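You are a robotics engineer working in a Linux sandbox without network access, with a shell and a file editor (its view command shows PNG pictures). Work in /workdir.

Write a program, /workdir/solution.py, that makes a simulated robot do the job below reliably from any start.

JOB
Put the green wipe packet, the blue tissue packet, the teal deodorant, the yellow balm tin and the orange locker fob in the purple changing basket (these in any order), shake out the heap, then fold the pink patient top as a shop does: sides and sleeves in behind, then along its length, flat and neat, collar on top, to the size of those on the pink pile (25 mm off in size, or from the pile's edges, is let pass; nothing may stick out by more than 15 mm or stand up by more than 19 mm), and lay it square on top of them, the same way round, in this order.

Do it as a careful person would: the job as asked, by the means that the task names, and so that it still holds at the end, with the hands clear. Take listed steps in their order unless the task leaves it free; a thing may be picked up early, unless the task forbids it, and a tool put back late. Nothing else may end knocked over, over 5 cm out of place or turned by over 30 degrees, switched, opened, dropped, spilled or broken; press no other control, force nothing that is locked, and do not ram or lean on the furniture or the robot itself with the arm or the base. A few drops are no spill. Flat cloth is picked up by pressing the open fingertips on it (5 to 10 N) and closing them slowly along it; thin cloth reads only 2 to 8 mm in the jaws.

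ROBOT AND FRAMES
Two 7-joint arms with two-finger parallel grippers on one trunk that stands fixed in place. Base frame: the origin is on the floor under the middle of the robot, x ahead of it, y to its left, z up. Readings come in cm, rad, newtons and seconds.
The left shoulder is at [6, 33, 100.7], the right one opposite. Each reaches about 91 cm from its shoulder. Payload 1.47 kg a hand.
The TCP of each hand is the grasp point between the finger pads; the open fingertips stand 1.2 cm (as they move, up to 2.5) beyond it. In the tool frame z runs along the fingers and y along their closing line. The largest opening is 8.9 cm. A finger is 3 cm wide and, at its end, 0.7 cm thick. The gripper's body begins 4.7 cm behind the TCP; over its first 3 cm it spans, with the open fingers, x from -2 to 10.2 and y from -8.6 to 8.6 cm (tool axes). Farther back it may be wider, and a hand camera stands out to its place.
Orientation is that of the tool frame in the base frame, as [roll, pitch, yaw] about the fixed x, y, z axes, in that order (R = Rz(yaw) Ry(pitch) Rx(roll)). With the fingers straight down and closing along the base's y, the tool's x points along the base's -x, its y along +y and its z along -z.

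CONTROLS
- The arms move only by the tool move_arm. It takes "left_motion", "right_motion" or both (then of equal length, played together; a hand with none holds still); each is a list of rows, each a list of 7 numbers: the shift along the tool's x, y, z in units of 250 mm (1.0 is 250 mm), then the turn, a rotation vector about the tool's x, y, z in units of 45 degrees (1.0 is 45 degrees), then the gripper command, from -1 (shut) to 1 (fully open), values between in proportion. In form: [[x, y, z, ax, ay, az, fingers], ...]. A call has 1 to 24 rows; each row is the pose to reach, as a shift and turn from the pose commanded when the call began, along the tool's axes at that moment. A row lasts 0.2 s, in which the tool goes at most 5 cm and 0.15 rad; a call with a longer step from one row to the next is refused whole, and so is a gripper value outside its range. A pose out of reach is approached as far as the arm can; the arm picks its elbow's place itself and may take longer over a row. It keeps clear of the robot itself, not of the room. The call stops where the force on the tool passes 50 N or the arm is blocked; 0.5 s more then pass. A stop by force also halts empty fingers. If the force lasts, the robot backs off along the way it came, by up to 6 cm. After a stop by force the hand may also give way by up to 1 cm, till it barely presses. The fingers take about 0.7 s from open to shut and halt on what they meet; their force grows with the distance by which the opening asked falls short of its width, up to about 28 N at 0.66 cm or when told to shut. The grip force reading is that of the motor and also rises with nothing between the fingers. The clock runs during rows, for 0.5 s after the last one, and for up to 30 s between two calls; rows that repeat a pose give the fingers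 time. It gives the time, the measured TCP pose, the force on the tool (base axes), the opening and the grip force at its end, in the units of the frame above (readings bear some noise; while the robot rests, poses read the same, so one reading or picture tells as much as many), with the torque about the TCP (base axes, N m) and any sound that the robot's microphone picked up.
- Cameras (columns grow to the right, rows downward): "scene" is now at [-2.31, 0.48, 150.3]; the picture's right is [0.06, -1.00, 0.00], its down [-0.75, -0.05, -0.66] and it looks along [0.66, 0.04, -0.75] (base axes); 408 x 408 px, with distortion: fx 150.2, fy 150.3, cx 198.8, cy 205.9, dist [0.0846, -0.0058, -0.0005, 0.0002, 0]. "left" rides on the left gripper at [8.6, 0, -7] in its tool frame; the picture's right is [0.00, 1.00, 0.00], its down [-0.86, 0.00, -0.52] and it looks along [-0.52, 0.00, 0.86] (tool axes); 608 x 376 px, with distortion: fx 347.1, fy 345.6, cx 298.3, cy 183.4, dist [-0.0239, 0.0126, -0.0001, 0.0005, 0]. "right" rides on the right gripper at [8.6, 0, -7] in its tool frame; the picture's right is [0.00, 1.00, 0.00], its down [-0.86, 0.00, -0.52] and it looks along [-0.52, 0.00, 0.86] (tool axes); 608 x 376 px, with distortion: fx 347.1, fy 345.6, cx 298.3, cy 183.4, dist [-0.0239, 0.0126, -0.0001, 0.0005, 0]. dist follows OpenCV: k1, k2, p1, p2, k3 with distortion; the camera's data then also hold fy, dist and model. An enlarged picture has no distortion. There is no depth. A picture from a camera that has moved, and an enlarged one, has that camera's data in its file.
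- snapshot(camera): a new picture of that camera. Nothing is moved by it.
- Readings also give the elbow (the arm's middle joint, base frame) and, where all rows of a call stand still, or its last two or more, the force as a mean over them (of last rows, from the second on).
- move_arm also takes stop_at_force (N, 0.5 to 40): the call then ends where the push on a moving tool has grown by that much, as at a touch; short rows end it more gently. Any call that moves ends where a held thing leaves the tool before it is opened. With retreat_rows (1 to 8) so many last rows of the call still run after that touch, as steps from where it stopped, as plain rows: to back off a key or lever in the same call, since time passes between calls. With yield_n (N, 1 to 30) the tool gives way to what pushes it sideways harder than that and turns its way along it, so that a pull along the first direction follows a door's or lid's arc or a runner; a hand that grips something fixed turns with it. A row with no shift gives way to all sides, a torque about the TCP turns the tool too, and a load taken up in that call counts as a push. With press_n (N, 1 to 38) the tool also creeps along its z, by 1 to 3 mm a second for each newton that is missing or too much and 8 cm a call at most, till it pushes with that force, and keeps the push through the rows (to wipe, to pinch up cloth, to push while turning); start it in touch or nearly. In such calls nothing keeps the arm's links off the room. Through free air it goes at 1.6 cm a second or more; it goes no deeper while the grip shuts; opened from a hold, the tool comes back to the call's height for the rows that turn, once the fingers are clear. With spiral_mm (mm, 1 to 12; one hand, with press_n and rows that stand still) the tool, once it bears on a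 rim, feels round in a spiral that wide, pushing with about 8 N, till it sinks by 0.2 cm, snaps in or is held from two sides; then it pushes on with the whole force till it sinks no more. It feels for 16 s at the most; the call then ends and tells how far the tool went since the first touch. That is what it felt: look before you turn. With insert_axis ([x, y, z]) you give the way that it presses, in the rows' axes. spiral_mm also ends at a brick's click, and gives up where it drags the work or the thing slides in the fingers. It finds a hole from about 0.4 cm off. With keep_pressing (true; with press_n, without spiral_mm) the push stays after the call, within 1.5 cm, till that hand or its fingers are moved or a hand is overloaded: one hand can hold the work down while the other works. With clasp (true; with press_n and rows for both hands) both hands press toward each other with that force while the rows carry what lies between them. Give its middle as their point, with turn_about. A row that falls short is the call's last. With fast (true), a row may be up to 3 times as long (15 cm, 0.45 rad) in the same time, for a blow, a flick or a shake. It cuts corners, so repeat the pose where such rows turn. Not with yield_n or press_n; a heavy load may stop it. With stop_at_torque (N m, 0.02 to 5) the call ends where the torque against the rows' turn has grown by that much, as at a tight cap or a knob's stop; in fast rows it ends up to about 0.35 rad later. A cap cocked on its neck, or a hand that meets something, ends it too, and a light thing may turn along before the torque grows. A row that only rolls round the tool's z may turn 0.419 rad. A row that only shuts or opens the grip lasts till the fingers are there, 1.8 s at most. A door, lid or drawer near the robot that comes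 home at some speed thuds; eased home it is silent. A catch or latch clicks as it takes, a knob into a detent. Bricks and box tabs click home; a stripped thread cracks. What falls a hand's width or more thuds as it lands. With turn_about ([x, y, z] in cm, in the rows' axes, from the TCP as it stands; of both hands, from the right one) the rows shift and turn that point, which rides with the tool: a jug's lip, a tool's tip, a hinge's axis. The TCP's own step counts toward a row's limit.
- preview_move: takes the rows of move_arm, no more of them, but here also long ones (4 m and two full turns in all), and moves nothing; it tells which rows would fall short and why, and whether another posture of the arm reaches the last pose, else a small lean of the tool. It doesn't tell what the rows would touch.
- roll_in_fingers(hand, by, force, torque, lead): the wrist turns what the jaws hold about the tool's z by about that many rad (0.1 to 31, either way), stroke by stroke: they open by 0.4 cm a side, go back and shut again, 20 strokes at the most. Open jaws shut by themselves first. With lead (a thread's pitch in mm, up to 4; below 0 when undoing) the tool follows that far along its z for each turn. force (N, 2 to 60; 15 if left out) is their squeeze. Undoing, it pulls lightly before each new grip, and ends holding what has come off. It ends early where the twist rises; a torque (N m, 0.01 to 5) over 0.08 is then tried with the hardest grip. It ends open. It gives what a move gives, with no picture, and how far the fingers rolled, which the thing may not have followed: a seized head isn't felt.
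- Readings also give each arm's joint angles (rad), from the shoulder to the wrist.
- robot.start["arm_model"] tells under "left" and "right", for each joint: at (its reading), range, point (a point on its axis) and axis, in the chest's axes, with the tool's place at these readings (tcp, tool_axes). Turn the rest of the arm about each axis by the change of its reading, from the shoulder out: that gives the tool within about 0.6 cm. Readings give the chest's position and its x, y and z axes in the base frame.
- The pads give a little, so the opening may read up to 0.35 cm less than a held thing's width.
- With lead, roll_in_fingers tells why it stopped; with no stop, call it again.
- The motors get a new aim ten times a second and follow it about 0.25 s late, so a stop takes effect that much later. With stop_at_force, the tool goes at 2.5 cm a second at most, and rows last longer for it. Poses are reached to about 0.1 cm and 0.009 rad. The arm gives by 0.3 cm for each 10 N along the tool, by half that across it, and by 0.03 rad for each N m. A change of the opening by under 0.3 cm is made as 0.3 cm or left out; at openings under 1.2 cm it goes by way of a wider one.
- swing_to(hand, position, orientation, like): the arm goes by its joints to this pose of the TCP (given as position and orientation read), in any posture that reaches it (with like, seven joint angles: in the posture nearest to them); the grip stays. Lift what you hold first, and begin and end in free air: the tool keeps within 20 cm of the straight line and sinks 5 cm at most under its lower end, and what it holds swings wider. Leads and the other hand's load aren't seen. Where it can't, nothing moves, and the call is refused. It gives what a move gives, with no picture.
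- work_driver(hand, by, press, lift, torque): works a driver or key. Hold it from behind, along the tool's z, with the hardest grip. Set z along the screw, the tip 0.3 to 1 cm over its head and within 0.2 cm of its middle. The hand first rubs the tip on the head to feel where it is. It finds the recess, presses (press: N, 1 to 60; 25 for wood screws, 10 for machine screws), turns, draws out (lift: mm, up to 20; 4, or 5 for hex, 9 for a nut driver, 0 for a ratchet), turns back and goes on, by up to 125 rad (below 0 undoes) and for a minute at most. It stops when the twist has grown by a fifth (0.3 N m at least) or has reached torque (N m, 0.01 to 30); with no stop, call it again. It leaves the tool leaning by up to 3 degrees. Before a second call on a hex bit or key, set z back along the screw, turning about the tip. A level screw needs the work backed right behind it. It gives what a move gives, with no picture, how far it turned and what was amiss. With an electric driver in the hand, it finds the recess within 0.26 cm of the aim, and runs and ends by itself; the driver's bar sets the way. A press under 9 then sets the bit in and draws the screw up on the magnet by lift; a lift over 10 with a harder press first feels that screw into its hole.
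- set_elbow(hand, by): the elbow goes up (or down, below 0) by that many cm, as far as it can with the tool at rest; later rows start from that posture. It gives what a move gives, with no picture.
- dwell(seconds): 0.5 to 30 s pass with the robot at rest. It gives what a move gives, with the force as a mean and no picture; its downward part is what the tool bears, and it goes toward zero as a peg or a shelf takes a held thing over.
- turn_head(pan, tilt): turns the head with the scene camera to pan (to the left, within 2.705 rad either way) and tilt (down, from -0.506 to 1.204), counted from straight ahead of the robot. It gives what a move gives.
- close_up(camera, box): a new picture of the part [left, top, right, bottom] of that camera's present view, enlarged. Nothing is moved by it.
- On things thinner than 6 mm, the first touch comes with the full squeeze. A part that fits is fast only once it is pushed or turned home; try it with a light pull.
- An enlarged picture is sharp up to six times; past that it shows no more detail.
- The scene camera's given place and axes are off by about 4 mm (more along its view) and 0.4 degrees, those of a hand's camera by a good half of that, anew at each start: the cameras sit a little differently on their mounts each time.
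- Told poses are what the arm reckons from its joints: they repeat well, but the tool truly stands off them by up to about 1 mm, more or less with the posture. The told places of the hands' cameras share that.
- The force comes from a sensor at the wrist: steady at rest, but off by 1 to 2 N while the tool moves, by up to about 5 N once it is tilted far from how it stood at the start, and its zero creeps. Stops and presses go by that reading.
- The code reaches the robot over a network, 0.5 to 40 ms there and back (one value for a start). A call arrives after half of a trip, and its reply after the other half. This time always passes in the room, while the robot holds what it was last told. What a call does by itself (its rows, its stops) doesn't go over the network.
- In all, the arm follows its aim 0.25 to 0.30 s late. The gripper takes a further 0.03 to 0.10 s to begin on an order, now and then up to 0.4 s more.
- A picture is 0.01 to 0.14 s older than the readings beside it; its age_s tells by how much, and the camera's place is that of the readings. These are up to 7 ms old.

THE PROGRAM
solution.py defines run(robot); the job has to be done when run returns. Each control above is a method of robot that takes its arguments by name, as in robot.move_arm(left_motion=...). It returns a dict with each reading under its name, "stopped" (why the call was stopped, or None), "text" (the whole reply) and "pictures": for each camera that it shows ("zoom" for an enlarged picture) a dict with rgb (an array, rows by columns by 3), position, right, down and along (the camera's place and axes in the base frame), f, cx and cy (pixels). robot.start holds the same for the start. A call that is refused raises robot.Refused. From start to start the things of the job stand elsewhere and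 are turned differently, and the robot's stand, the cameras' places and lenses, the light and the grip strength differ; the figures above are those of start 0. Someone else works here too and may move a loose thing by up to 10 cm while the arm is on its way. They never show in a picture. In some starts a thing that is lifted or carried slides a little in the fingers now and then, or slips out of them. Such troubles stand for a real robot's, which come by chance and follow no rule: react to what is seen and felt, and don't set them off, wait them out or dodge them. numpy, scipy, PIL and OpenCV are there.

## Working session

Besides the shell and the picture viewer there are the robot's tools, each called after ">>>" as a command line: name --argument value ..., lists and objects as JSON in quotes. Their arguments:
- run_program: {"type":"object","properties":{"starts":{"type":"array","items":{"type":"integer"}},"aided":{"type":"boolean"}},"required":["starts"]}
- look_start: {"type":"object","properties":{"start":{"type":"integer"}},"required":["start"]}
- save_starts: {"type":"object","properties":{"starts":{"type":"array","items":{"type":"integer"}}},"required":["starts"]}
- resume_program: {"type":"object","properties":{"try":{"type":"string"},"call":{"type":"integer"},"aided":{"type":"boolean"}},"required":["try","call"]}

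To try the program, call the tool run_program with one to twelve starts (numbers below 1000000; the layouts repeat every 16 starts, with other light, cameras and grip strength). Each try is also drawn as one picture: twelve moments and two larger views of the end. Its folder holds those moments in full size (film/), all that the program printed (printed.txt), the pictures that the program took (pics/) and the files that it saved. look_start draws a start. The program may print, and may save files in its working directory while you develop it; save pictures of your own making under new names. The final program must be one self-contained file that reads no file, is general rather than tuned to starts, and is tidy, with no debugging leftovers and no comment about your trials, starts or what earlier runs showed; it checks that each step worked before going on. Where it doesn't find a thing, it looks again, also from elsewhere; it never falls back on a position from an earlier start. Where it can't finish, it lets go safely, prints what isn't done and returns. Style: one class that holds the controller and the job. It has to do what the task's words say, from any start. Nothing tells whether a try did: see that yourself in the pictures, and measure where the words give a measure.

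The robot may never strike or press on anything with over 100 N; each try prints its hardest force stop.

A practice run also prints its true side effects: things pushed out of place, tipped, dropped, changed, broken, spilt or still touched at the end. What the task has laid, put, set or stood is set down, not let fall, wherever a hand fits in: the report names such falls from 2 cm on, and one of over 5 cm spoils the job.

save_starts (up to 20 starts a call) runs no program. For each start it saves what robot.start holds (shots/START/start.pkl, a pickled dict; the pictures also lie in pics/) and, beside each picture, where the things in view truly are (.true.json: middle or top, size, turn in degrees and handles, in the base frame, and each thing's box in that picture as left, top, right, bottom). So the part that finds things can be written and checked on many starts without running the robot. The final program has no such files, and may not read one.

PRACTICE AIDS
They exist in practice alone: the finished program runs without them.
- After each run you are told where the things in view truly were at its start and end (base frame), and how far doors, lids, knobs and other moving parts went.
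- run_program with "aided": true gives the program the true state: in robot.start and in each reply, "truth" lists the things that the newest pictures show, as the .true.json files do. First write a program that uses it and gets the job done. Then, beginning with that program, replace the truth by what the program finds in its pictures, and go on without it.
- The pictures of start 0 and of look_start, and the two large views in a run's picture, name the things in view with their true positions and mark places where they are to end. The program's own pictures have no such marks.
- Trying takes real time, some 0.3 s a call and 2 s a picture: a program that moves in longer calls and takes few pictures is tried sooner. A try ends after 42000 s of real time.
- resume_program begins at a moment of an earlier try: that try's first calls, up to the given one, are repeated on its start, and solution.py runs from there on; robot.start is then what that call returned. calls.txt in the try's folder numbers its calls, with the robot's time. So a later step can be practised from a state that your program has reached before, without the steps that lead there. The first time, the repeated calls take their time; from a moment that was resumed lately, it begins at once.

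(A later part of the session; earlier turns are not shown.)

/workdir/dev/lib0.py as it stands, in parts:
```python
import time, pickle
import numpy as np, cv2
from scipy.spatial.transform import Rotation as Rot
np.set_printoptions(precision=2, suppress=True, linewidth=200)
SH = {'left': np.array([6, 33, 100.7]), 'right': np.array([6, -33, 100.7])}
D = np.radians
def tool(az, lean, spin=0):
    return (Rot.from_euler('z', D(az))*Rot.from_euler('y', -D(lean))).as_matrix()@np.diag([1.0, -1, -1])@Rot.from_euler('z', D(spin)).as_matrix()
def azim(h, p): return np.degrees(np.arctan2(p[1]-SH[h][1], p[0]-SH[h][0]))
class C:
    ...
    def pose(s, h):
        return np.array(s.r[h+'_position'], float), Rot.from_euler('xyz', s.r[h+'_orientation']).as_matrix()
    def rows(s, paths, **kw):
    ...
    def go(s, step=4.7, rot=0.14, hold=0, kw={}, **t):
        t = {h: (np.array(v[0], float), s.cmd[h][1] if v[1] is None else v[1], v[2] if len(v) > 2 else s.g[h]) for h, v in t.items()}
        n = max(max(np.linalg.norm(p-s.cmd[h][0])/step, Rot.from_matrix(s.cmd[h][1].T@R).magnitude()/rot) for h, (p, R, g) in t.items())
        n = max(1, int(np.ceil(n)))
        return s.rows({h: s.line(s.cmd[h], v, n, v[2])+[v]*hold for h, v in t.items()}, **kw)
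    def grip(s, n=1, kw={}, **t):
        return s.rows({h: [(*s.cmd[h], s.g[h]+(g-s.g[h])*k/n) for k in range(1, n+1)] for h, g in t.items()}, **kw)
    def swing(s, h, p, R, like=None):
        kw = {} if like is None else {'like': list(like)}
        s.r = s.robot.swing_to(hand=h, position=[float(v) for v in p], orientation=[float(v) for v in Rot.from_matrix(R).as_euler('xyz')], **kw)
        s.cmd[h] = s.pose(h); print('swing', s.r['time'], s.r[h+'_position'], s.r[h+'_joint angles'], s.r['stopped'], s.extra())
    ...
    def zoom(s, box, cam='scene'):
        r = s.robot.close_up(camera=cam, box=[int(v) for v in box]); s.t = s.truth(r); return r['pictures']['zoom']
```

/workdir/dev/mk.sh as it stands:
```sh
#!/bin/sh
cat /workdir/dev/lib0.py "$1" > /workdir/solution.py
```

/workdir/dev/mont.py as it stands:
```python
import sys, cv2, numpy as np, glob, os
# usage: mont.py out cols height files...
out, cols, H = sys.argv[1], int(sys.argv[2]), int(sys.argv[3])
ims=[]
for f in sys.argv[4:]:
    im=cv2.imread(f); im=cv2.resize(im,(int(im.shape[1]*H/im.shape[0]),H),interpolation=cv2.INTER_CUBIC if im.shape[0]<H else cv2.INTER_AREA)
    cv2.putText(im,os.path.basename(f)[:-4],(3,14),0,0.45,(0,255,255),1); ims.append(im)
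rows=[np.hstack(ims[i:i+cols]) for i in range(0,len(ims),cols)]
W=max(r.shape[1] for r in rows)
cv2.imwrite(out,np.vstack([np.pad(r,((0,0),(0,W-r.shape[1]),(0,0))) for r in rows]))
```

```bash
cd /workdir; python3 - <<'EOF'
s=open('dev/lib0.py').read()
s=s.replace("import time, pickle\n","import time, pickle\n_log = open('log.txt', 'w')\ndef print(*a):\n    _log.write(' '.join(map(str, a))+'\\n'); _log.flush()\n")
open('dev/lib0.py','w').write(s)
EOF
cat > dev/e5.py <<'EOF'
def run(robot):
    c = C(robot, {'left': -1, 'right': -1})
    w = 31.5
    path = [(59, 136), (52, 133), (51, 133), (58, 133), (71, 131), (83, 127), (84, 129), (86, 119), (86, 105), (82, 93), (77, 86), (73, 84)]
    lean = [90 if z > 120 else 90-(120-z)*1.1 for x, z in path]
    c.rows({'left': [(np.array([x, 13+w, z]), tool(0, l), -1) for (x, z), l in zip(path, lean)], 'right': [(np.array([x, 13-w, z]), tool(15, l), -1) for (x, z), l in zip(path, lean)]}, fast=True)
    box = [140, 120, 260, 240]
    c.zoom(box)
    c.go(left=([73, 42, 82], tool(0, 30)), right=([73, -16, 82], tool(15, 30)))
    c.go(left=([73, 28, 92], tool(-5, 30)))
    c.go(left=([73, 11, 79], tool(-15, 30)))
    c.zoom(box)
    c.grip(left=0)
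    c.go(left=([70, 14, 95], None))
    c.go(left=([55, 45, 100], tool(0, 20)), right=([73, -2, 92], tool(20, 35)))
    c.go(right=([73, 15, 80], tool(30, 40)))
    c.grip(right=0)
    c.go(right=([70, 12, 95], None))
    c.go(right=([50, -30, 100], tool(0, 20)))
    c.zoom(box)
EOF
dev/mk.sh dev/e5.py; cat > dev/last.sh <<'EOF'
#!/bin/sh
# usage: last.sh cols height npics
cd /workdir; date; R=$(ls -d runs/*/ | tail -1); echo $R; cut -c1-330 $R/log.txt | tail -${4:-40}; python3 dev/mont.py pics/m.png $1 $2 $(ls $R/pics/*.png | tail -$3)
EOF
chmod +x dev/last.sh
```

```text
(no output)
```

>>> resume_program --try "runs/009_start0" --call 18 --aided true

```text
start 0: the program ran to its end; ended at 57 s after 14 calls; force stops 0; side effects: none; picture: runs/010_start0/film.png
truly, at the start (base frame, cm): green wipe packet middle [56.7, 31.9, 75.4], turned -4.0 degrees; cubicle basket top [66.6, 53.0, 74.4], turned -111.0 degrees; blue tissue packet middle [56.2, 24.5, 75.5], turned -4.0 degrees; teal deodorant middle [55.7, 17.5, 77.5], turned -94.0 degrees; yellow balm tin middle [55.3, 11.1, 75.5], turned -94.0 degrees; orange locker fob middle [54.8, 4.7, 75.2], turned -94.0 degrees; pink patient top middle [80.2, 14.3, 78.4], its own corners (two of the hem, then the upper outer ends) [[70.8, 13.4, 74.4], [81.2, 16.1, 74.2], [72.1, 1.7, 75.2], [73.3, 20.2, 74.1]], the middle of its top edge [91.1, 11.1, 74.5], 12% lying open; toiletries tray middle [55.8, 18.5, 74.4], turned -94.0 degrees
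truly, at the end (base frame, cm): green wipe packet middle [56.7, 31.9, 75.4], turned -4.0 degrees; cubicle basket top [66.6, 53.0, 74.4], turned -111.0 degrees; blue tissue packet middle [56.2, 24.5, 75.5], turned -4.0 degrees; teal deodorant middle [55.7, 17.5, 77.5], turned -94.0 degrees; yellow balm tin middle [55.3, 11.1, 75.5], turned -94.0 degrees; orange locker fob middle [54.8, 4.7, 75.2], turned -94.0 degrees; pink patient top middle [84.8, 12.4, 76.1], its own corners (two of the hem, then the upper outer ends) [[85.1, 30.6, 74.3], [90.8, -14.0, 74.2], [72.2, 17.7, 78.7], [74.5, 12.2, 75.2]], the middle of its top edge [70.1, 12.3, 74.2], 29% lying open; purple changing basket middle [66.6, 53.0, 76.5], turned -111.0 degrees; folded pink top middle [74.2, -31.4, 77.3], turned -91.0 degrees; folded pink top middle [74.8, -32.0, 75.4], turned -94.0 degrees; linen tray middle [75.0, -31.9, 74.4], turned -93.0 degrees; toiletries tray middle [55.8, 18.5, 74.4], turned -94.0 degrees
```

```bash
/workdir/dev/last.sh 3 640 3
```

```text
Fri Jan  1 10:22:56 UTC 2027
runs/010_start0/
t 39.0 real 52.9  l [72.93 44.44 83.97] e 0.10 0.006 F [0.0, -1.4, -0.3] o 0.24 j [-0.61  0.7   0.47  2.03  0.04 -0.37 -0.41] r [ 72.99 -18.61  83.9 ] e 0.15 0.008 F [0.3, 1.3, 0.1] o 0.52 j [-2.08 -0.91  2.2   1.8   2.19  0.43 -1.61] 
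   TRUTH {'centre': [84.5, 11.8, 78.0], 'top_z': 85.7, 'own_corners': [[85.3, 30.8, 74.3], [90.8, -14.0, 74.2], [72.2, -18.7, 83.0], [75.3, 44.4, 81.7]], 'lies_open': 0.41, 'neck': [71.6, 12.5, 75.9]}
t 40.3 real 16.9  l [73.08 42.04 82.07] e 0.11 0.009 F [0.3, 0.0, 0.0] o 0.24 j [-0.22  0.62  0.1   1.84  0.15  0.16 -0.3 ] r [ 73.1  -16.15  81.97] e 0.18 0.011 F [0.3, 0.0, 0.0] o 0.48 j [-2.12 -0.98  2.18  1.66  1.35  0.61 -0.81] 
t 42.5 real 31.0  l [73.05 28.1  92.08] e 0.14 0.004 F [-0.2, -0.1, -0.4] o 0.24 j [ 0.09  0.42 -0.01  1.83  0.04  0.37 -0.05] 
t 44.2 real 23.0  l [73.09 11.03 79.11] e 0.15 0.009 F [0.3, 0.2, -0.5] o 0.24 j [ 0.35  0.76 -0.03  1.7  -0.04  0.15  0.11] 
   TRUTH {'centre': [84.6, 8.3, 76.0], 'top_z': 83.1, 'own_corners': [[85.1, 30.6, 74.3], [90.8, -14.0, 74.2], [72.1, -16.3, 81.4], [74.4, 10.6, 76.2]], 'lies_open': 0.35, 'neck': [70.1, 11.6, 74.2]}
t 46.3 real 25.4  l [73.09 11.01 79.12] e 0.15 0.009 F [0.0, 0.2, 0.0] o 4.48 j [ 0.35  0.76 -0.04  1.7  -0.04  0.15  0.11] 
t 47.8 real 19.3  l [70.06 14.03 95.14] e 0.16 0.004 F [0.0, 0.5, -0.2] o 4.48 j [ 0.29  0.37 -0.01  1.82 -0.03  0.43  0.06] 
t 50.1 real 28.0  l [ 54.94  45.03 100.05] e 0.08 0.003 F [0.0, 0.0, -0.1] o 4.48 j [-0.04 -0.14 -0.22  2.21  0.09  0.73 -0.33] r [73.14 -2.22 91.96] e 0.26 0.008 F [0.3, 0.4, -0.1] o 0.48 j [-1.95 -0.95  2.08  1.49  1.18  0.65 -0.53] 
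t 51.7 real 19.3  r [73.34 14.8  79.92] e 0.40 0.011 F [0.4, 0.3, -0.3] o 0.48 j [-2.06 -1.37  2.24  0.97  1.27  0.51 -0.41] 
t 52.9 real 12.1  r [73.29 14.87 79.91] e 0.09 0.000 F [0.3, 0.3, -0.2] o 4.4 j [-2.06 -1.37  2.24  0.97  1.27  0.51 -0.41] 
t 54.3 real 12.0  r [69.95 11.94 94.96] e 0.09 0.002 F [0.2, 0.4, -0.3] o 4.4 j [-1.87 -1.    2.11  1.3   1.16  0.63 -0.46] 
t 56.9 real 5.7  r [ 50.02 -30.06 100.13] e 0.14 0.009 F [-0.1, 0.1, -0.2] o 4.4 j [-1.08 -0.71  0.98  2.37  0.78  0.96 -0.52] 
   TRUTH {'centre': [84.8, 12.4, 76.1], 'top_z': 81.4, 'own_corners': [[85.1, 30.6, 74.3], [90.8, -14.0, 74.2], [72.2, 17.7, 78.7], [74.5, 12.2, 75.2]], 'lies_open': 0.29, 'neck': [70.1, 12.3, 74.2]}
```

View /workdir/pics/m.png

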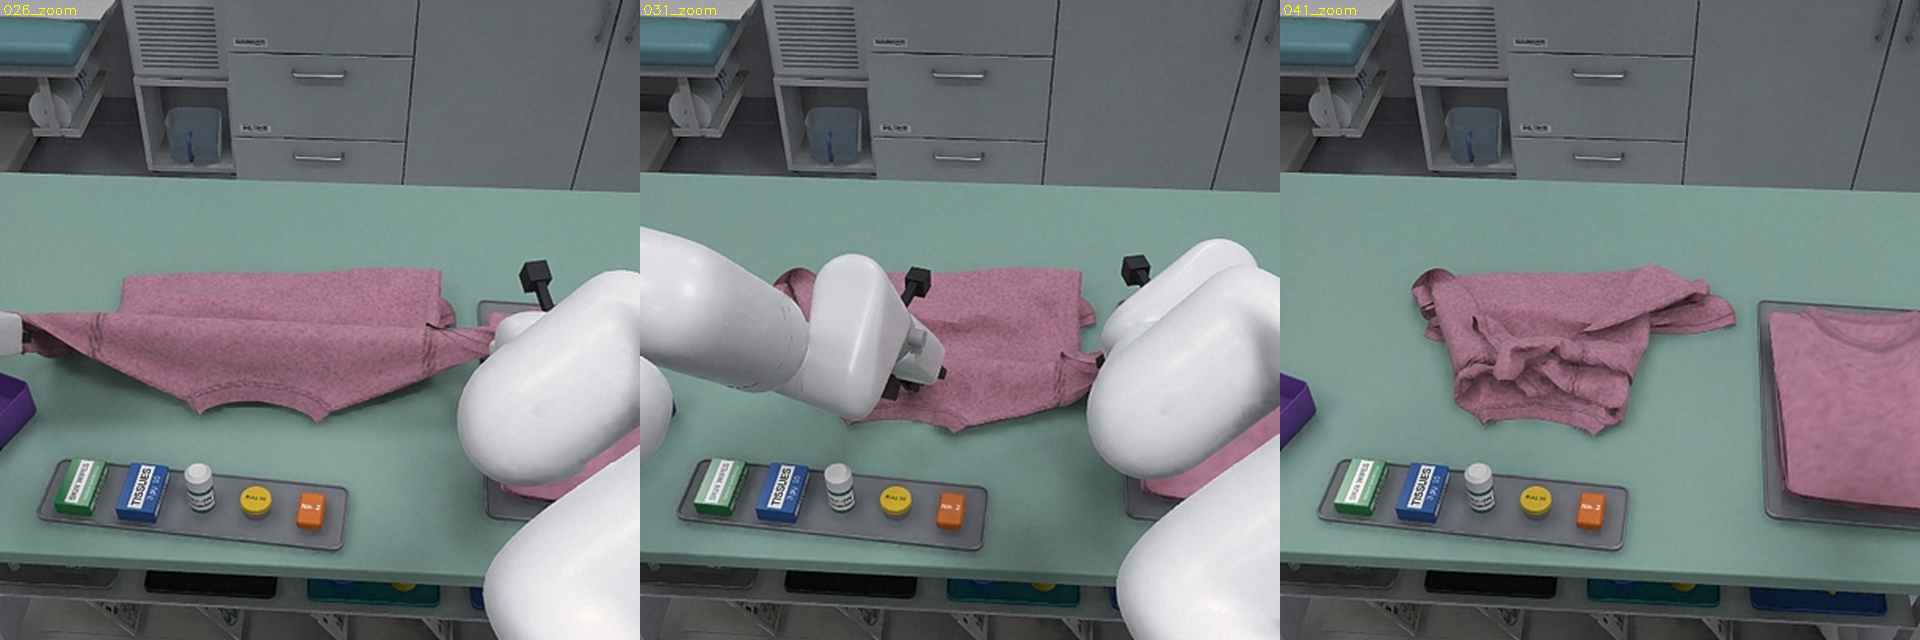

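```bash
cd /workdir; cat > dev/e6.py <<'EOF'
FS = [150.2, 185.4, 138.1, 175.8, 163.8, 156.1, 178.5, 194.9, 176.9, 191.1, 156.5, 189.6]
def swivel(c, h):
    p, R = c.pose(h); e = np.array(c.r[h+'_elbow'])-SH[h]; w = p-R[:, 2]*24.7-R[:, 0]*7.6-SH[h]; w /= np.linalg.norm(w)
    up = np.array([0, 0, 1.0])-w*w[2]; up /= np.linalg.norm(up); side = np.cross(up, w)*(1 if h == 'left' else -1)
    return round(float(np.degrees(np.arctan2(e@side, e@up))))
def run(robot):
    v = FS.index(robot.start['pictures']['scene']['f'])
    c = C(robot)
    like = [[0, -0.3, 0, 2.2, 0, 0.8, 0], [-1.6, 0.6, 1.7, 2.2, -0.7, 0.8, 0.3], [-1.3, 1.1, 1.4, 2.2, -1.0, 1.0, 0.3]][v % 3]
    c.swing('left', [55, 40, 110], tool(5, 30), like)
    c.swing('right', [55, -20, 110], tool(10, 30), like)
    def rep(name, n):
        print('##', name, 'extra', round(c.r['time']-rep.t-n*0.2-0.5, 1), swivel(c, 'left'), swivel(c, 'right'), np.array(c.r['left_joint angles']), np.array(c.r['right_joint angles'])); rep.t = c.r['time']
    if v >= 3:
        for h in SH: c.r = robot.set_elbow(hand=h, by=-10)
    rep.t = c.r['time']; rep('start', -2.5)
    def both(name, pl, pr, ll, lr=None, **k):
        lr = ll if lr is None else lr
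        t = dict(left=(np.array(pl, float), tool(azim('left', pl), ll)), right=(np.array(pr, float), tool(azim('right', pr), lr)))
        n = int(np.ceil(max(max(np.linalg.norm(p-c.cmd[h][0])/4.7, Rot.from_matrix(c.cmd[h][1].T@R).magnitude()/0.14) for h, (p, R) in t.items())))
        c.go(**t); rep(name, n)
    both('far', [86, 44, 100], [86, -12, 100], 45)
    both('high', [66, 44, 148], [66, -12, 148], 85)
    both('mid', [62, 44, 130], [62, -12, 130], 50)
    both('near', [52, 44, 100], [52, -12, 100], 10)
    both('far', [86, 44, 100], [86, -12, 100], 45)
    both('mid', [62, 44, 135], [62, -12, 135], 65)
    path = [(56, 135), (52, 135), (51, 135), (58, 135), (71, 133), (80, 130), (82, 128), (84, 119), (85, 110), (80, 103), (72, 100), (64, 100)]
    L = [65]*8+[60, 55, 50, 45]
    c.rows({h: [(np.array([x, y, z]), tool(azim(h, [70, y]), l), 1) for (x, z), l in zip(path, L)] for h, y in (('left', 44), ('right', -12))}, fast=True); rep('fling', 12)
    both('cross', [64, 15, 148], [50, -30, 100], 90, 30)
    both('cross2', [50, 45, 100], [64, 10, 148], 30, 90)
    both('back', [55, 40, 110], [55, -20, 110], 30)
    for i in range(2):
        for g in (-1, 1, 0):
            c.grip(left=g); rep('grip', 0)
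    c.rows({'left': [(c.cmd['left'][0]+[0, 0, 0.1*k], c.cmd['left'][1], -1) for k in range(1, 4)]}); rep('gripmove', 3); print(c.r['left_opening'])
EOF
dev/mk.sh dev/e6.py
```

```text
(no output)
```

>>> run_program --starts '[0,16,32,48]'

```text
start 0: the program ran to its end; ended at 49 s after 19 calls; force stops 0; side effects: none; picture: runs/011_start0/film.png
truly, at the start (base frame, cm): green wipe packet middle [56.7, 31.9, 75.4], turned -4.0 degrees; cubicle basket top [66.6, 53.0, 74.4], turned -111.0 degrees; blue tissue packet middle [56.2, 24.5, 75.5], turned -4.0 degrees; teal deodorant middle [55.7, 17.5, 77.5], turned -94.0 degrees; yellow balm tin middle [55.3, 11.1, 75.5], turned -94.0 degrees; orange locker fob middle [54.8, 4.7, 75.2], turned -94.0 degrees; pink patient top middle [80.2, 14.3, 78.4], its own corners (two of the hem, then the upper outer ends) [[70.8, 13.4, 74.4], [81.2, 16.1, 74.2], [72.1, 1.7, 75.2], [73.3, 20.2, 74.1]], the middle of its top edge [91.1, 11.1, 74.5], 12% lying open; toiletries tray middle [55.8, 18.5, 74.4], turned -94.0 degrees
truly, at the end (base frame, cm): green wipe packet middle [56.7, 31.9, 75.4], turned -4.0 degrees; cubicle basket top [66.6, 53.0, 74.4], turned -111.0 degrees; blue tissue packet middle [56.2, 24.5, 75.5], turned -4.0 degrees; teal deodorant middle [55.7, 17.5, 77.5], turned -94.0 degrees; yellow balm tin middle [55.3, 11.1, 75.5], turned -94.0 degrees; orange locker fob middle [54.8, 4.7, 75.2], turned -94.0 degrees; pink patient top middle [80.2, 14.3, 78.4], its own corners (two of the hem, then the upper outer ends) [[70.8, 13.4, 74.4], [81.2, 16.1, 74.2], [72.1, 1.7, 75.2], [73.3, 20.2, 74.1]], the middle of its top edge [91.1, 11.1, 74.5], 12% lying open;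 purple changing basket middle [66.6, 53.0, 76.5], turned -111.0 degrees; folded pink top middle [74.2, -31.4, 77.3], turned -91.0 degrees; folded pink top middle [74.8, -32.0, 75.4], turned -94.0 degrees; toiletries tray middle [55.8, 18.5, 74.4], turned -94.0 degrees; linen tray middle [75.0, -31.9, 74.4], turned -93.0 degrees

start 16: the program ran to its end; ended at 50 s after 19 calls; force stops 0; side effects: none; picture: runs/011_start16/film.png
truly, at the start (base frame, cm): green wipe packet middle [56.7, 31.9, 75.4], turned -4.0 degrees; cubicle basket top [66.6, 53.0, 74.4], turned -111.0 degrees; blue tissue packet middle [56.2, 24.5, 75.5], turned -4.0 degrees; teal deodorant middle [55.7, 17.5, 77.5], turned -94.0 degrees; yellow balm tin middle [55.3, 11.1, 75.5], turned -94.0 degrees; orange locker fob middle [54.8, 4.7, 75.2], turned -94.0 degrees; pink patient top middle [80.2, 14.3, 78.4], its own corners (two of the hem, then the upper outer ends) [[70.8, 13.4, 74.4], [81.2, 16.1, 74.2], [72.1, 1.7, 75.2], [73.3, 20.2, 74.1]], the middle of its top edge [91.1, 11.1, 74.5], 12% lying open; toiletries tray middle [55.8, 18.5, 74.4], turned -94.0 degrees; purple changing basket middle [66.6, 53.0, 76.5], turned -111.0 degrees; folded pink top middle [74.2, -31.4, 77.3], turned -91.0 degrees
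truly, at the end (base frame, cm): green wipe packet middle [56.7, 31.9, 75.4], turned -4.0 degrees; cubicle basket top [66.6, 53.0, 74.4], turned -111.0 degrees; blue tissue packet middle [56.2, 24.5, 75.5], turned -4.0 degrees; teal deodorant middle [55.7, 17.5, 77.5], turned -94.0 degrees; yellow balm tin middle [55.3, 11.1, 75.5], turned -94.0 degrees; orange locker fob middle [54.8, 4.7, 75.2], turned -94.0 degrees; pink patient top middle [80.2, 14.3, 78.4], its own corners (two of the hem, then the upper outer ends) [[70.8, 13.4, 74.4], [81.2, 16.1, 74.2], [72.1, 1.7, 75.2], [73.3, 20.2, 74.1]], the middle of its top edge [91.1, 11.1, 74.5], 12% lying open; purple changing basket middle [66.6, 53.0, 76.5], turned -111.0 degrees; folded pink top middle [74.2, -31.4, 77.3], turned -91.0 degrees; folded pink top middle [74.8, -32.0, 75.4], turned -94.0 degrees; toiletries tray middle [55.8, 18.5, 74.4], turned -94.0 degrees; linen tray middle [75.0, -31.9, 74.4], turned -93.0 degrees

start 32: the program ran to its end; ended at 47 s after 19 calls; force stops 0; side effects: none; picture: runs/011_start32/film.png
truly, at the start (base frame, cm): green wipe packet middle [56.7, 31.9, 75.4], turned -4.0 degrees; cubicle basket top [66.6, 53.0, 74.4], turned -111.0 degrees; blue tissue packet middle [56.2, 24.5, 75.5], turned -4.0 degrees; teal deodorant middle [55.7, 17.5, 77.5], turned -94.0 degrees; yellow balm tin middle [55.3, 11.1, 75.5], turned -94.0 degrees; orange locker fob middle [54.8, 4.7, 75.2], turned -94.0 degrees; pink patient top middle [80.2, 14.3, 78.4], its own corners (two of the hem, then the upper outer ends) [[70.8, 13.4, 74.4], [81.2, 16.1, 74.2], [72.1, 1.7, 75.2], [73.3, 20.2, 74.1]], the middle of its top edge [91.1, 11.1, 74.5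], 12% lying open; toiletries tray middle [55.8, 18.5, 74.4], turned -94.0 degrees; folded pink top middle [74.2, -31.4, 77.3], turned -91.0 degrees
truly, at the end (base frame, cm): green wipe packet middle [56.7, 31.9, 75.4], turned -4.0 degrees; cubicle basket top [66.6, 53.0, 74.4], turned -111.0 degrees; blue tissue packet middle [56.2, 24.5, 75.5], turned -4.0 degrees; teal deodorant middle [55.7, 17.5, 77.5], turned -94.0 degrees; yellow balm tin middle [55.3, 11.1, 75.5], turned -94.0 degrees; orange locker fob middle [54.8, 4.7, 75.2], turned -94.0 degrees; pink patient top middle [80.2, 14.3, 78.4], its own corners (two of the hem, then the upper outer ends) [[70.8, 13.4, 74.4], [81.2, 16.1, 74.2], [72.1, 1.7, 75.2], [73.3, 20.2, 74.1]], the middle of its top edge [91.1, 11.1, 74.5], 12% lying open; purple changing basket middle [66.6, 53.0, 76.5], turned -111.0 degrees; folded pink top middle [74.2, -31.4, 77.3], turned -91.0 degrees; folded pink top middle [74.8, -32.0, 75.4], turned -94.0 degrees; toiletries tray middle [55.8, 18.5, 74.4], turned -94.0 degrees; linen tray middle [75.0, -31.9, 74.4], turned -93.0 degrees

start 48: the program ran to its end; ended at 51 s after 21 calls; force stops 0; side effects: none; picture: runs/011_start48/film.png
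truly, at the start (base frame, cm): green wipe packet middle [56.7, 31.9, 75.4], turned -4.0 degrees; cubicle basket top [66.6, 53.0, 74.4], turned -111.0 degrees; blue tissue packet middle [56.2, 24.5, 75.5], turned -4.0 degrees; teal deodorant middle [55.7, 17.5, 77.5], turned -94.0 degrees; yellow balm tin middle [55.3, 11.1, 75.5], turned -94.0 degrees; orange locker fob middle [54.8, 4.7, 75.2], turned -94.0 degrees; pink patient top middle [80.2, 14.3, 78.4], its own corners (two of the hem, then the upper outer ends) [[70.8, 13.4, 74.4], [81.2, 16.1, 74.2], [72.1, 1.7, 75.2], [73.3, 20.2, 74.1]], the middle of its top edge [91.1, 11.1, 74.5], 12% lying open; purple changing basket middle [66.6, 53.0, 76.5], turned -111.0 degrees; toiletries tray middle [55.8, 18.5, 74.4], turned -94.0 degrees
truly, at the end (base frame, cm): green wipe packet middle [56.7, 31.9, 75.4], turned -4.0 degrees; cubicle basket top [66.6, 53.0, 74.4], turned -111.0 degrees; blue tissue packet middle [56.2, 24.5, 75.5], turned -4.0 degrees; teal deodorant middle [55.7, 17.5, 77.5], turned -94.0 degrees; yellow balm tin middle [55.3, 11.1, 75.5], turned -94.0 degrees; orange locker fob middle [54.8, 4.7, 75.2], turned -94.0 degrees; pink patient top middle [80.2, 14.3, 78.4], its own corners (two of the hem, then the upper outer ends) [[70.8, 13.4, 74.4], [81.2, 16.1, 74.2], [72.1, 1.7, 75.2], [73.3, 20.2, 74.1]], the middle of its top edge [91.1, 11.1, 74.5], 12% lying open; purple changing basket middle [66.6, 53.0, 76.5], turned -111.0 degrees; folded pink top middle [74.2, -31.4, 77.3], turned -91.0 degrees; folded pink top middle [74.8, -32.0, 75.4], turned -94.0 degrees; toiletries tray middle [55.8, 18.5, 74.4], turned -94.0 degrees; linen tray middle [75.0, -31.9, 74.4], turned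 -93.0 degrees
```

```bash
cd /workdir; for s in 0 16 32 48; do echo $s; grep -E "##|reach" runs/011_start$s/log.txt | cut -c1-200 | sed 's/  */ /g'; done
```

```text
0
## start extra 0.0 3 -3 [-0.04 -0.33 -0.1 2.19 -0.01 0.75 -0.05] [ 0.13 -0.29 0.13 2.16 -0.01 0.75 0.1 ]
## far extra 0.9 -4 7 [-0.07 0.73 -0.09 1.26 0.12 0.37 -0.08] [ 0.18 0.83 0.12 1.09 -0.15 0.45 0.08]
## high extra 0.9 1 0 [-0.01 -0.08 -0.16 1.52 -0.03 0.22 0.02] [ 0.11 0.01 0.23 1.41 -0.02 0.24 0.02]
## mid extra 0.9 3 -2 [-0.02 -0.2 -0.15 1.71 -0.05 0.76 0.03] [ 0.11 -0.1 0.23 1.62 0.05 0.75 -0.03]
## near extra 0.2 2 -1 [-0.05 -0.14 -0.18 2.14 -0.03 0.96 0.01] [ 0.15 -0.03 0.27 2.03 0.01 0.97 -0.02]
## far extra 1.0 -4 7 [-0.08 0.73 -0.08 1.26 0.12 0.36 -0.08] [ 0.18 0.83 0.13 1.09 -0.17 0.45 0.09]
## mid extra 0.9 3 -3 [-0.02 -0.27 -0.15 1.82 -0.09 0.45 0.06] [ 0.09 -0.18 0.24 1.74 0.1 0.45 -0.06]
## fling extra 0.3 0 2 [-0.14 0.03 -0.03 2.3 0.17 0.02 -0.17] [ 0.2 0.11 0.12 2.19 -0.24 0.05 0.23]
## cross extra 0.9 -2 0 [ 0.08 -0.1 0.21 1.6 0.1 0.07 -0.08] [ 0.08 -0.44 -0.01 2.57 0. 0.49 -0.01]
## cross2 extra 0.9 0 11 [-0.26 -0.39 -0. 2.54 -0. 0.47 0. ] [ 0.42 0.38 0.31 1. -0.33 0.21 0.21]
## back extra 0.9 -1 -3 [-0.19 -0.33 0.04 2.19 0.02 0.75 -0.02] [ 0.07 -0.29 0.17 2.15 0.08 0.75 -0.06]
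## grip extra 0.9 -1 -3 [-0.19 -0.33 0.04 2.19 0.02 0.75 -0.02] [ 0.07 -0.29 0.16 2.15 0.08 0.75 -0.06]
## grip extra 0.8 -1 -3 [-0.19 -0.33 0.04 2.19 0.02 0.75 -0.02] [ 0.07 -0.29 0.16 2.15 0.08 0.75 -0.06]
## grip extra 0.7 -1 -3 [-0.19 -0.33 0.04 2.19 0.02 0.75 -0.02] [ 0.07 -0.29 0.16 2.15 0.08 0.75 -0.06]
## grip extra 0.7 -1 -3 [-0.19 -0.33 0.04 2.19 0.02 0.75 -0.02] [ 0.07 -0.29 0.16 2.15 0.08 0.75 -0.06]
## grip extra 0.9 -1 -3 [-0.19 -0.33 0.04 2.19 0.02 0.75 -0.02] [ 0.07 -0.29 0.16 2.15 0.08 0.75 -0.06]
## grip extra 0.7 -1 -3 [-0.19 -0.33 0.04 2.19 0.02 0.75 -0.02] [ 0.07 -0.29 0.16 2.15 0.08 0.75 -0.06]
## gripmove extra 0.1 -1 -3 [-0.19 -0.33 0.04 2.19 0.02 0.76 -0.02] [ 0.07 -0.29 0.16 2.15 0.08 0.75 -0.06]
16
## start extra 0.0 34 45 [-2.17 0.6 2.24 2.15 -0.67 0.91 0.42] [-1.49 0.73 2.12 2.09 -0.95 1.1 0.74]
## far extra 0.2 38 58 [-0.61 0.89 0.76 1.19 -0.95 0.55 0.49] [-0.27 1.11 1.11 1.01 -1.3 0.75 0.51]
## high extra 0.0 18 43 [-2. 0.22 1.97 1.47 -0.62 0.3 0.41] [-0.96 0.48 1.75 1.31 -1.17 0.51 0.64]
## mid extra 0.1 29 45 [-2.1 0.4 2.19 1.69 -0.61 0.86 0.37] [-1.13 0.56 1.98 1.56 -0.91 0.99 0.5 ]
## near extra 0.2 25 43 [-2.06 0.4 1.96 2.12 -0.46 1.05 0.35] [-1.03 0.65 1.74 1.98 -0.74 1.2 0.52]
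## far extra 0.2 39 56 [-0.62 0.9 0.79 1.19 -0.97 0.56 0.5 ] [-0.26 1.1 1.07 1.01 -1.25 0.73 0.51]
## mid extra 0.9 29 42 [-2.21 0.45 2.29 1.77 -0.8 0.61 0.51] [-1.3 0.55 2.07 1.66 -1.03 0.72 0.6 ]
## fling extra 2.6 9 15 [-1.51 0.13 1.26 2.26 -0.61 0.07 0.46] [-0.74 0.25 1.05 2.12 -0.94 0.17 0.76]
## cross extra 1.0 13 34 [-1.74 0.17 2.1 1.55 -0.62 0.13 0.47] [-2.1 0.71 2.25 2.51 -0.91 0.74 0.65]
## cross2 extra 1.1 33 -30 [-2.38 0.66 2.21 2.46 -0.9 0.72 0.65] [-2.01 -0.47 2.37 0.94 0.8 0.3 -0.44]
## back extra 0.3 33 30 [-2.16 0.58 2.24 2.15 -0.69 0.93 0.49] [-1.77 0.52 2.22 2.12 -0.63 0.89 0.45]
## grip extra 1.6 33 30 [-2.16 0.58 2.24 2.15 -0.69 0.93 0.49] [-1.77 0.52 2.22 2.12 -0.63 0.89 0.44]
## grip extra 1.0 33 30 [-2.16 0.58 2.24 2.15 -0.69 0.93 0.49] [-1.77 0.52 2.22 2.12 -0.63 0.89 0.44]
## grip extra 0.7 33 30 [-2.16 0.58 2.24 2.15 -0.69 0.93 0.49] [-1.77 0.52 2.22 2.12 -0.63 0.89 0.44]
## grip extra 0.6 33 30 [-2.16 0.58 2.24 2.15 -0.69 0.93 0.49] [-1.77 0.52 2.22 2.12 -0.63 0.89 0.44]
## grip extra 0.9 33 30 [-2.16 0.58 2.24 2.15 -0.69 0.93 0.49] [-1.77 0.52 2.22 2.12 -0.63 0.89 0.44]
## grip extra 0.6 33 30 [-2.16 0.58 2.24 2.15 -0.69 0.93 0.49] [-1.77 0.52 2.22 2.12 -0.63 0.89 0.44]
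## gripmove extra 0.1 33 30 [-2.16 0.58 2.24 2.14 -0.69 0.94 0.49] [-1.77 0.52 2.22 2.12 -0.63 0.89 0.44]
32
## start extra 0.0 47 46 [-1.97 0.76 2.16 2.13 -0.88 1.04 0.56] [-1.48 0.73 2.12 2.08 -0.95 1.1 0.73]
## far extra 0.2 51 59 [-0.72 1.01 1.03 1.16 -1.22 0.68 0.57] [-0.26 1.12 1.13 1. -1.31 0.76 0.51]
## high extra 0.3 35 42 [-1.72 0.4 1.9 1.42 -1.05 0.46 0.63] [-0.96 0.47 1.76 1.32 -1.19 0.51 0.66]
## mid extra 0.0 42 46 [-1.87 0.55 2.12 1.65 -0.85 0.98 0.5 ] [-1.13 0.56 1.98 1.57 -0.92 1. 0.51]
## near extra 0.1 41 44 [-1.87 0.64 1.9 2.09 -0.71 1.19 0.54] [-1.03 0.65 1.75 1.98 -0.76 1.2 0.53]
## far extra 0.1 51 57 [-0.72 1. 1.03 1.17 -1.22 0.68 0.57] [-0.26 1.1 1.08 1.01 -1.26 0.74 0.51]
## mid extra 0.2 40 42 [-2.01 0.58 2.23 1.75 -1.03 0.73 0.63] [-1.3 0.56 2.08 1.66 -1.04 0.73 0.61]
## fling extra 1.3 20 26 [-1.64 0.31 1.42 2.2 -1.1 0.2 0.84] [-0.92 0.41 1.3 2.08 -1.23 0.32 0.94]
## cross extra 0.8 19 41 [-1.59 0.23 2. 1.54 -0.84 0.15 0.62] [-1.99 0.8 2.18 2.5 -1.03 0.83 0.73]
## cross2 extra 0.8 40 38 [-2.28 0.76 2.14 2.46 -1.03 0.8 0.74] [ 0.04 0.52 0.98 0.93 -1.02 0.35 0.54]
## back extra 0.8 40 36 [-2.04 0.68 2.19 2.14 -0.83 1. 0.59] [-1.66 0.59 2.17 2.11 -0.75 0.94 0.53]
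## grip extra 0.8 40 36 [-2.04 0.68 2.19 2.14 -0.83 1. 0.59] [-1.66 0.59 2.17 2.11 -0.75 0.94 0.53]
## grip extra 0.9 40 36 [-2.04 0.68 2.19 2.14 -0.83 1. 0.59] [-1.66 0.59 2.17 2.11 -0.75 0.94 0.53]
## grip extra 0.6 40 36 [-2.04 0.68 2.19 2.14 -0.83 1. 0.59] [-1.66 0.59 2.17 2.11 -0.75 0.94 0.53]
## grip extra 0.6 40 36 [-2.04 0.68 2.19 2.14 -0.83 1. 0.59] [-1.66 0.59 2.17 2.11 -0.75 0.94 0.53]
## grip extra 0.8 40 36 [-2.04 0.68 2.19 2.14 -0.83 1. 0.59] [-1.66 0.59 2.17 2.11 -0.75 0.94 0.53]
## grip extra 0.7 40 36 [-2.04 0.68 2.19 2.14 -0.83 1. 0.59] [-1.66 0.59 2.17 2.11 -0.75 0.94 0.53]
## gripmove extra 0.0 41 36 [-2.04 0.68 2.19 2.13 -0.82 1. 0.58] [-1.66 0.59 2.17 2.11 -0.75 0.94 0.53]
48
## start extra 0.0 -58 -62 [-1.64 -0.93 1. 2.1 1.1 1.26 -0.79] [-1.27 -0.94 1.04 2.07 1.07 1.22 -0.62]
## far extra 0.2 -67 -68 [-2.63 -1.16 1.82 1.15 1.52 0.84 -0.61] [-2.33 -1.2 1.85 1.01 1.48 0.84 -0.53]
## high extra 0.8 -57 -56 [-1.99 -0.67 1.12 1.4 1.49 0.7 -0.74] [-1.58 -0.64 1.24 1.31 1.46 0.66 -0.72]
## mid extra 0.8 -60 -58 [-1.89 -0.75 1. 1.62 1.14 1.18 -0.61] [-1.42 -0.72 1.11 1.54 1.12 1.14 -0.58]
## near extra 0.1 -58 -59 [-1.87 -0.89 1.23 2.07 0.93 1.36 -0.67] [-1.33 -0.88 1.32 1.96 0.96 1.36 -0.65]
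## far extra 0.3 -65 -67 [-2.63 -1.14 1.86 1.15 1.48 0.82 -0.6 ] [-2.33 -1.19 1.86 1. 1.46 0.83 -0.53]
## mid extra 0.1 -56 -56 [-1.75 -0.76 0.94 1.72 1.28 0.92 -0.71] [-1.29 -0.72 1.03 1.65 1.28 0.89 -0.69]
## fling extra 0.4 -43 -45 [-1.85 -0.69 1.53 2.15 1.5 0.57 -1.05] [-1.42 -0.73 1.62 2.06 1.48 0.56 -0.95]
## cross extra 0.8 -55 -45 [-1.45 -0.67 1.11 1.46 1.6 0.59 -0.87] [-1.07 -0.87 0.98 2.49 1.08 0.89 -0.76]
## cross2 extra 0.9 -45 -65 [-1.46 -0.82 1.03 2.44 1.07 0.87 -0.75] [-1.8 -0.76 1.58 0.9 1.58 0.58 -0.62]
## back extra 0.8 -48 -51 [-1.49 -0.77 0.99 2.12 0.92 1.09 -0.64] [-1.17 -0.8 1.03 2.08 0.98 1.12 -0.66]
## grip extra 1.1 -48 -51 [-1.49 -0.77 0.99 2.12 0.92 1.09 -0.64] [-1.17 -0.8 1.03 2.08 0.98 1.12 -0.66]
## grip extra 0.9 -48 -51 [-1.49 -0.77 0.99 2.12 0.92 1.09 -0.64] [-1.17 -0.8 1.03 2.08 0.98 1.12 -0.66]
## grip extra 0.6 -48 -51 [-1.49 -0.77 0.99 2.12 0.92 1.09 -0.64] [-1.17 -0.8 1.03 2.08 0.98 1.12 -0.66]
## grip extra 0.7 -48 -51 [-1.49 -0.77 0.99 2.12 0.92 1.09 -0.64] [-1.17 -0.8 1.03 2.08 0.98 1.12 -0.66]
## grip extra 0.9 -48 -51 [-1.49 -0.77 0.99 2.12 0.92 1.09 -0.64] [-1.17 -0.8 1.03 2.08 0.98 1.12 -0.66]
## grip extra 0.6 -48 -51 [-1.49 -0.77 0.99 2.12 0.92 1.09 -0.64] [-1.17 -0.8 1.03 2.08 0.98 1.12 -0.66]
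## gripmove extra 0.1 -48 -51 [-1.49 -0.77 0.99 2.11 0.92 1.09 -0.63] [-1.17 -0.8 1.03 2.08 0.98 1.12 -0.66]
```

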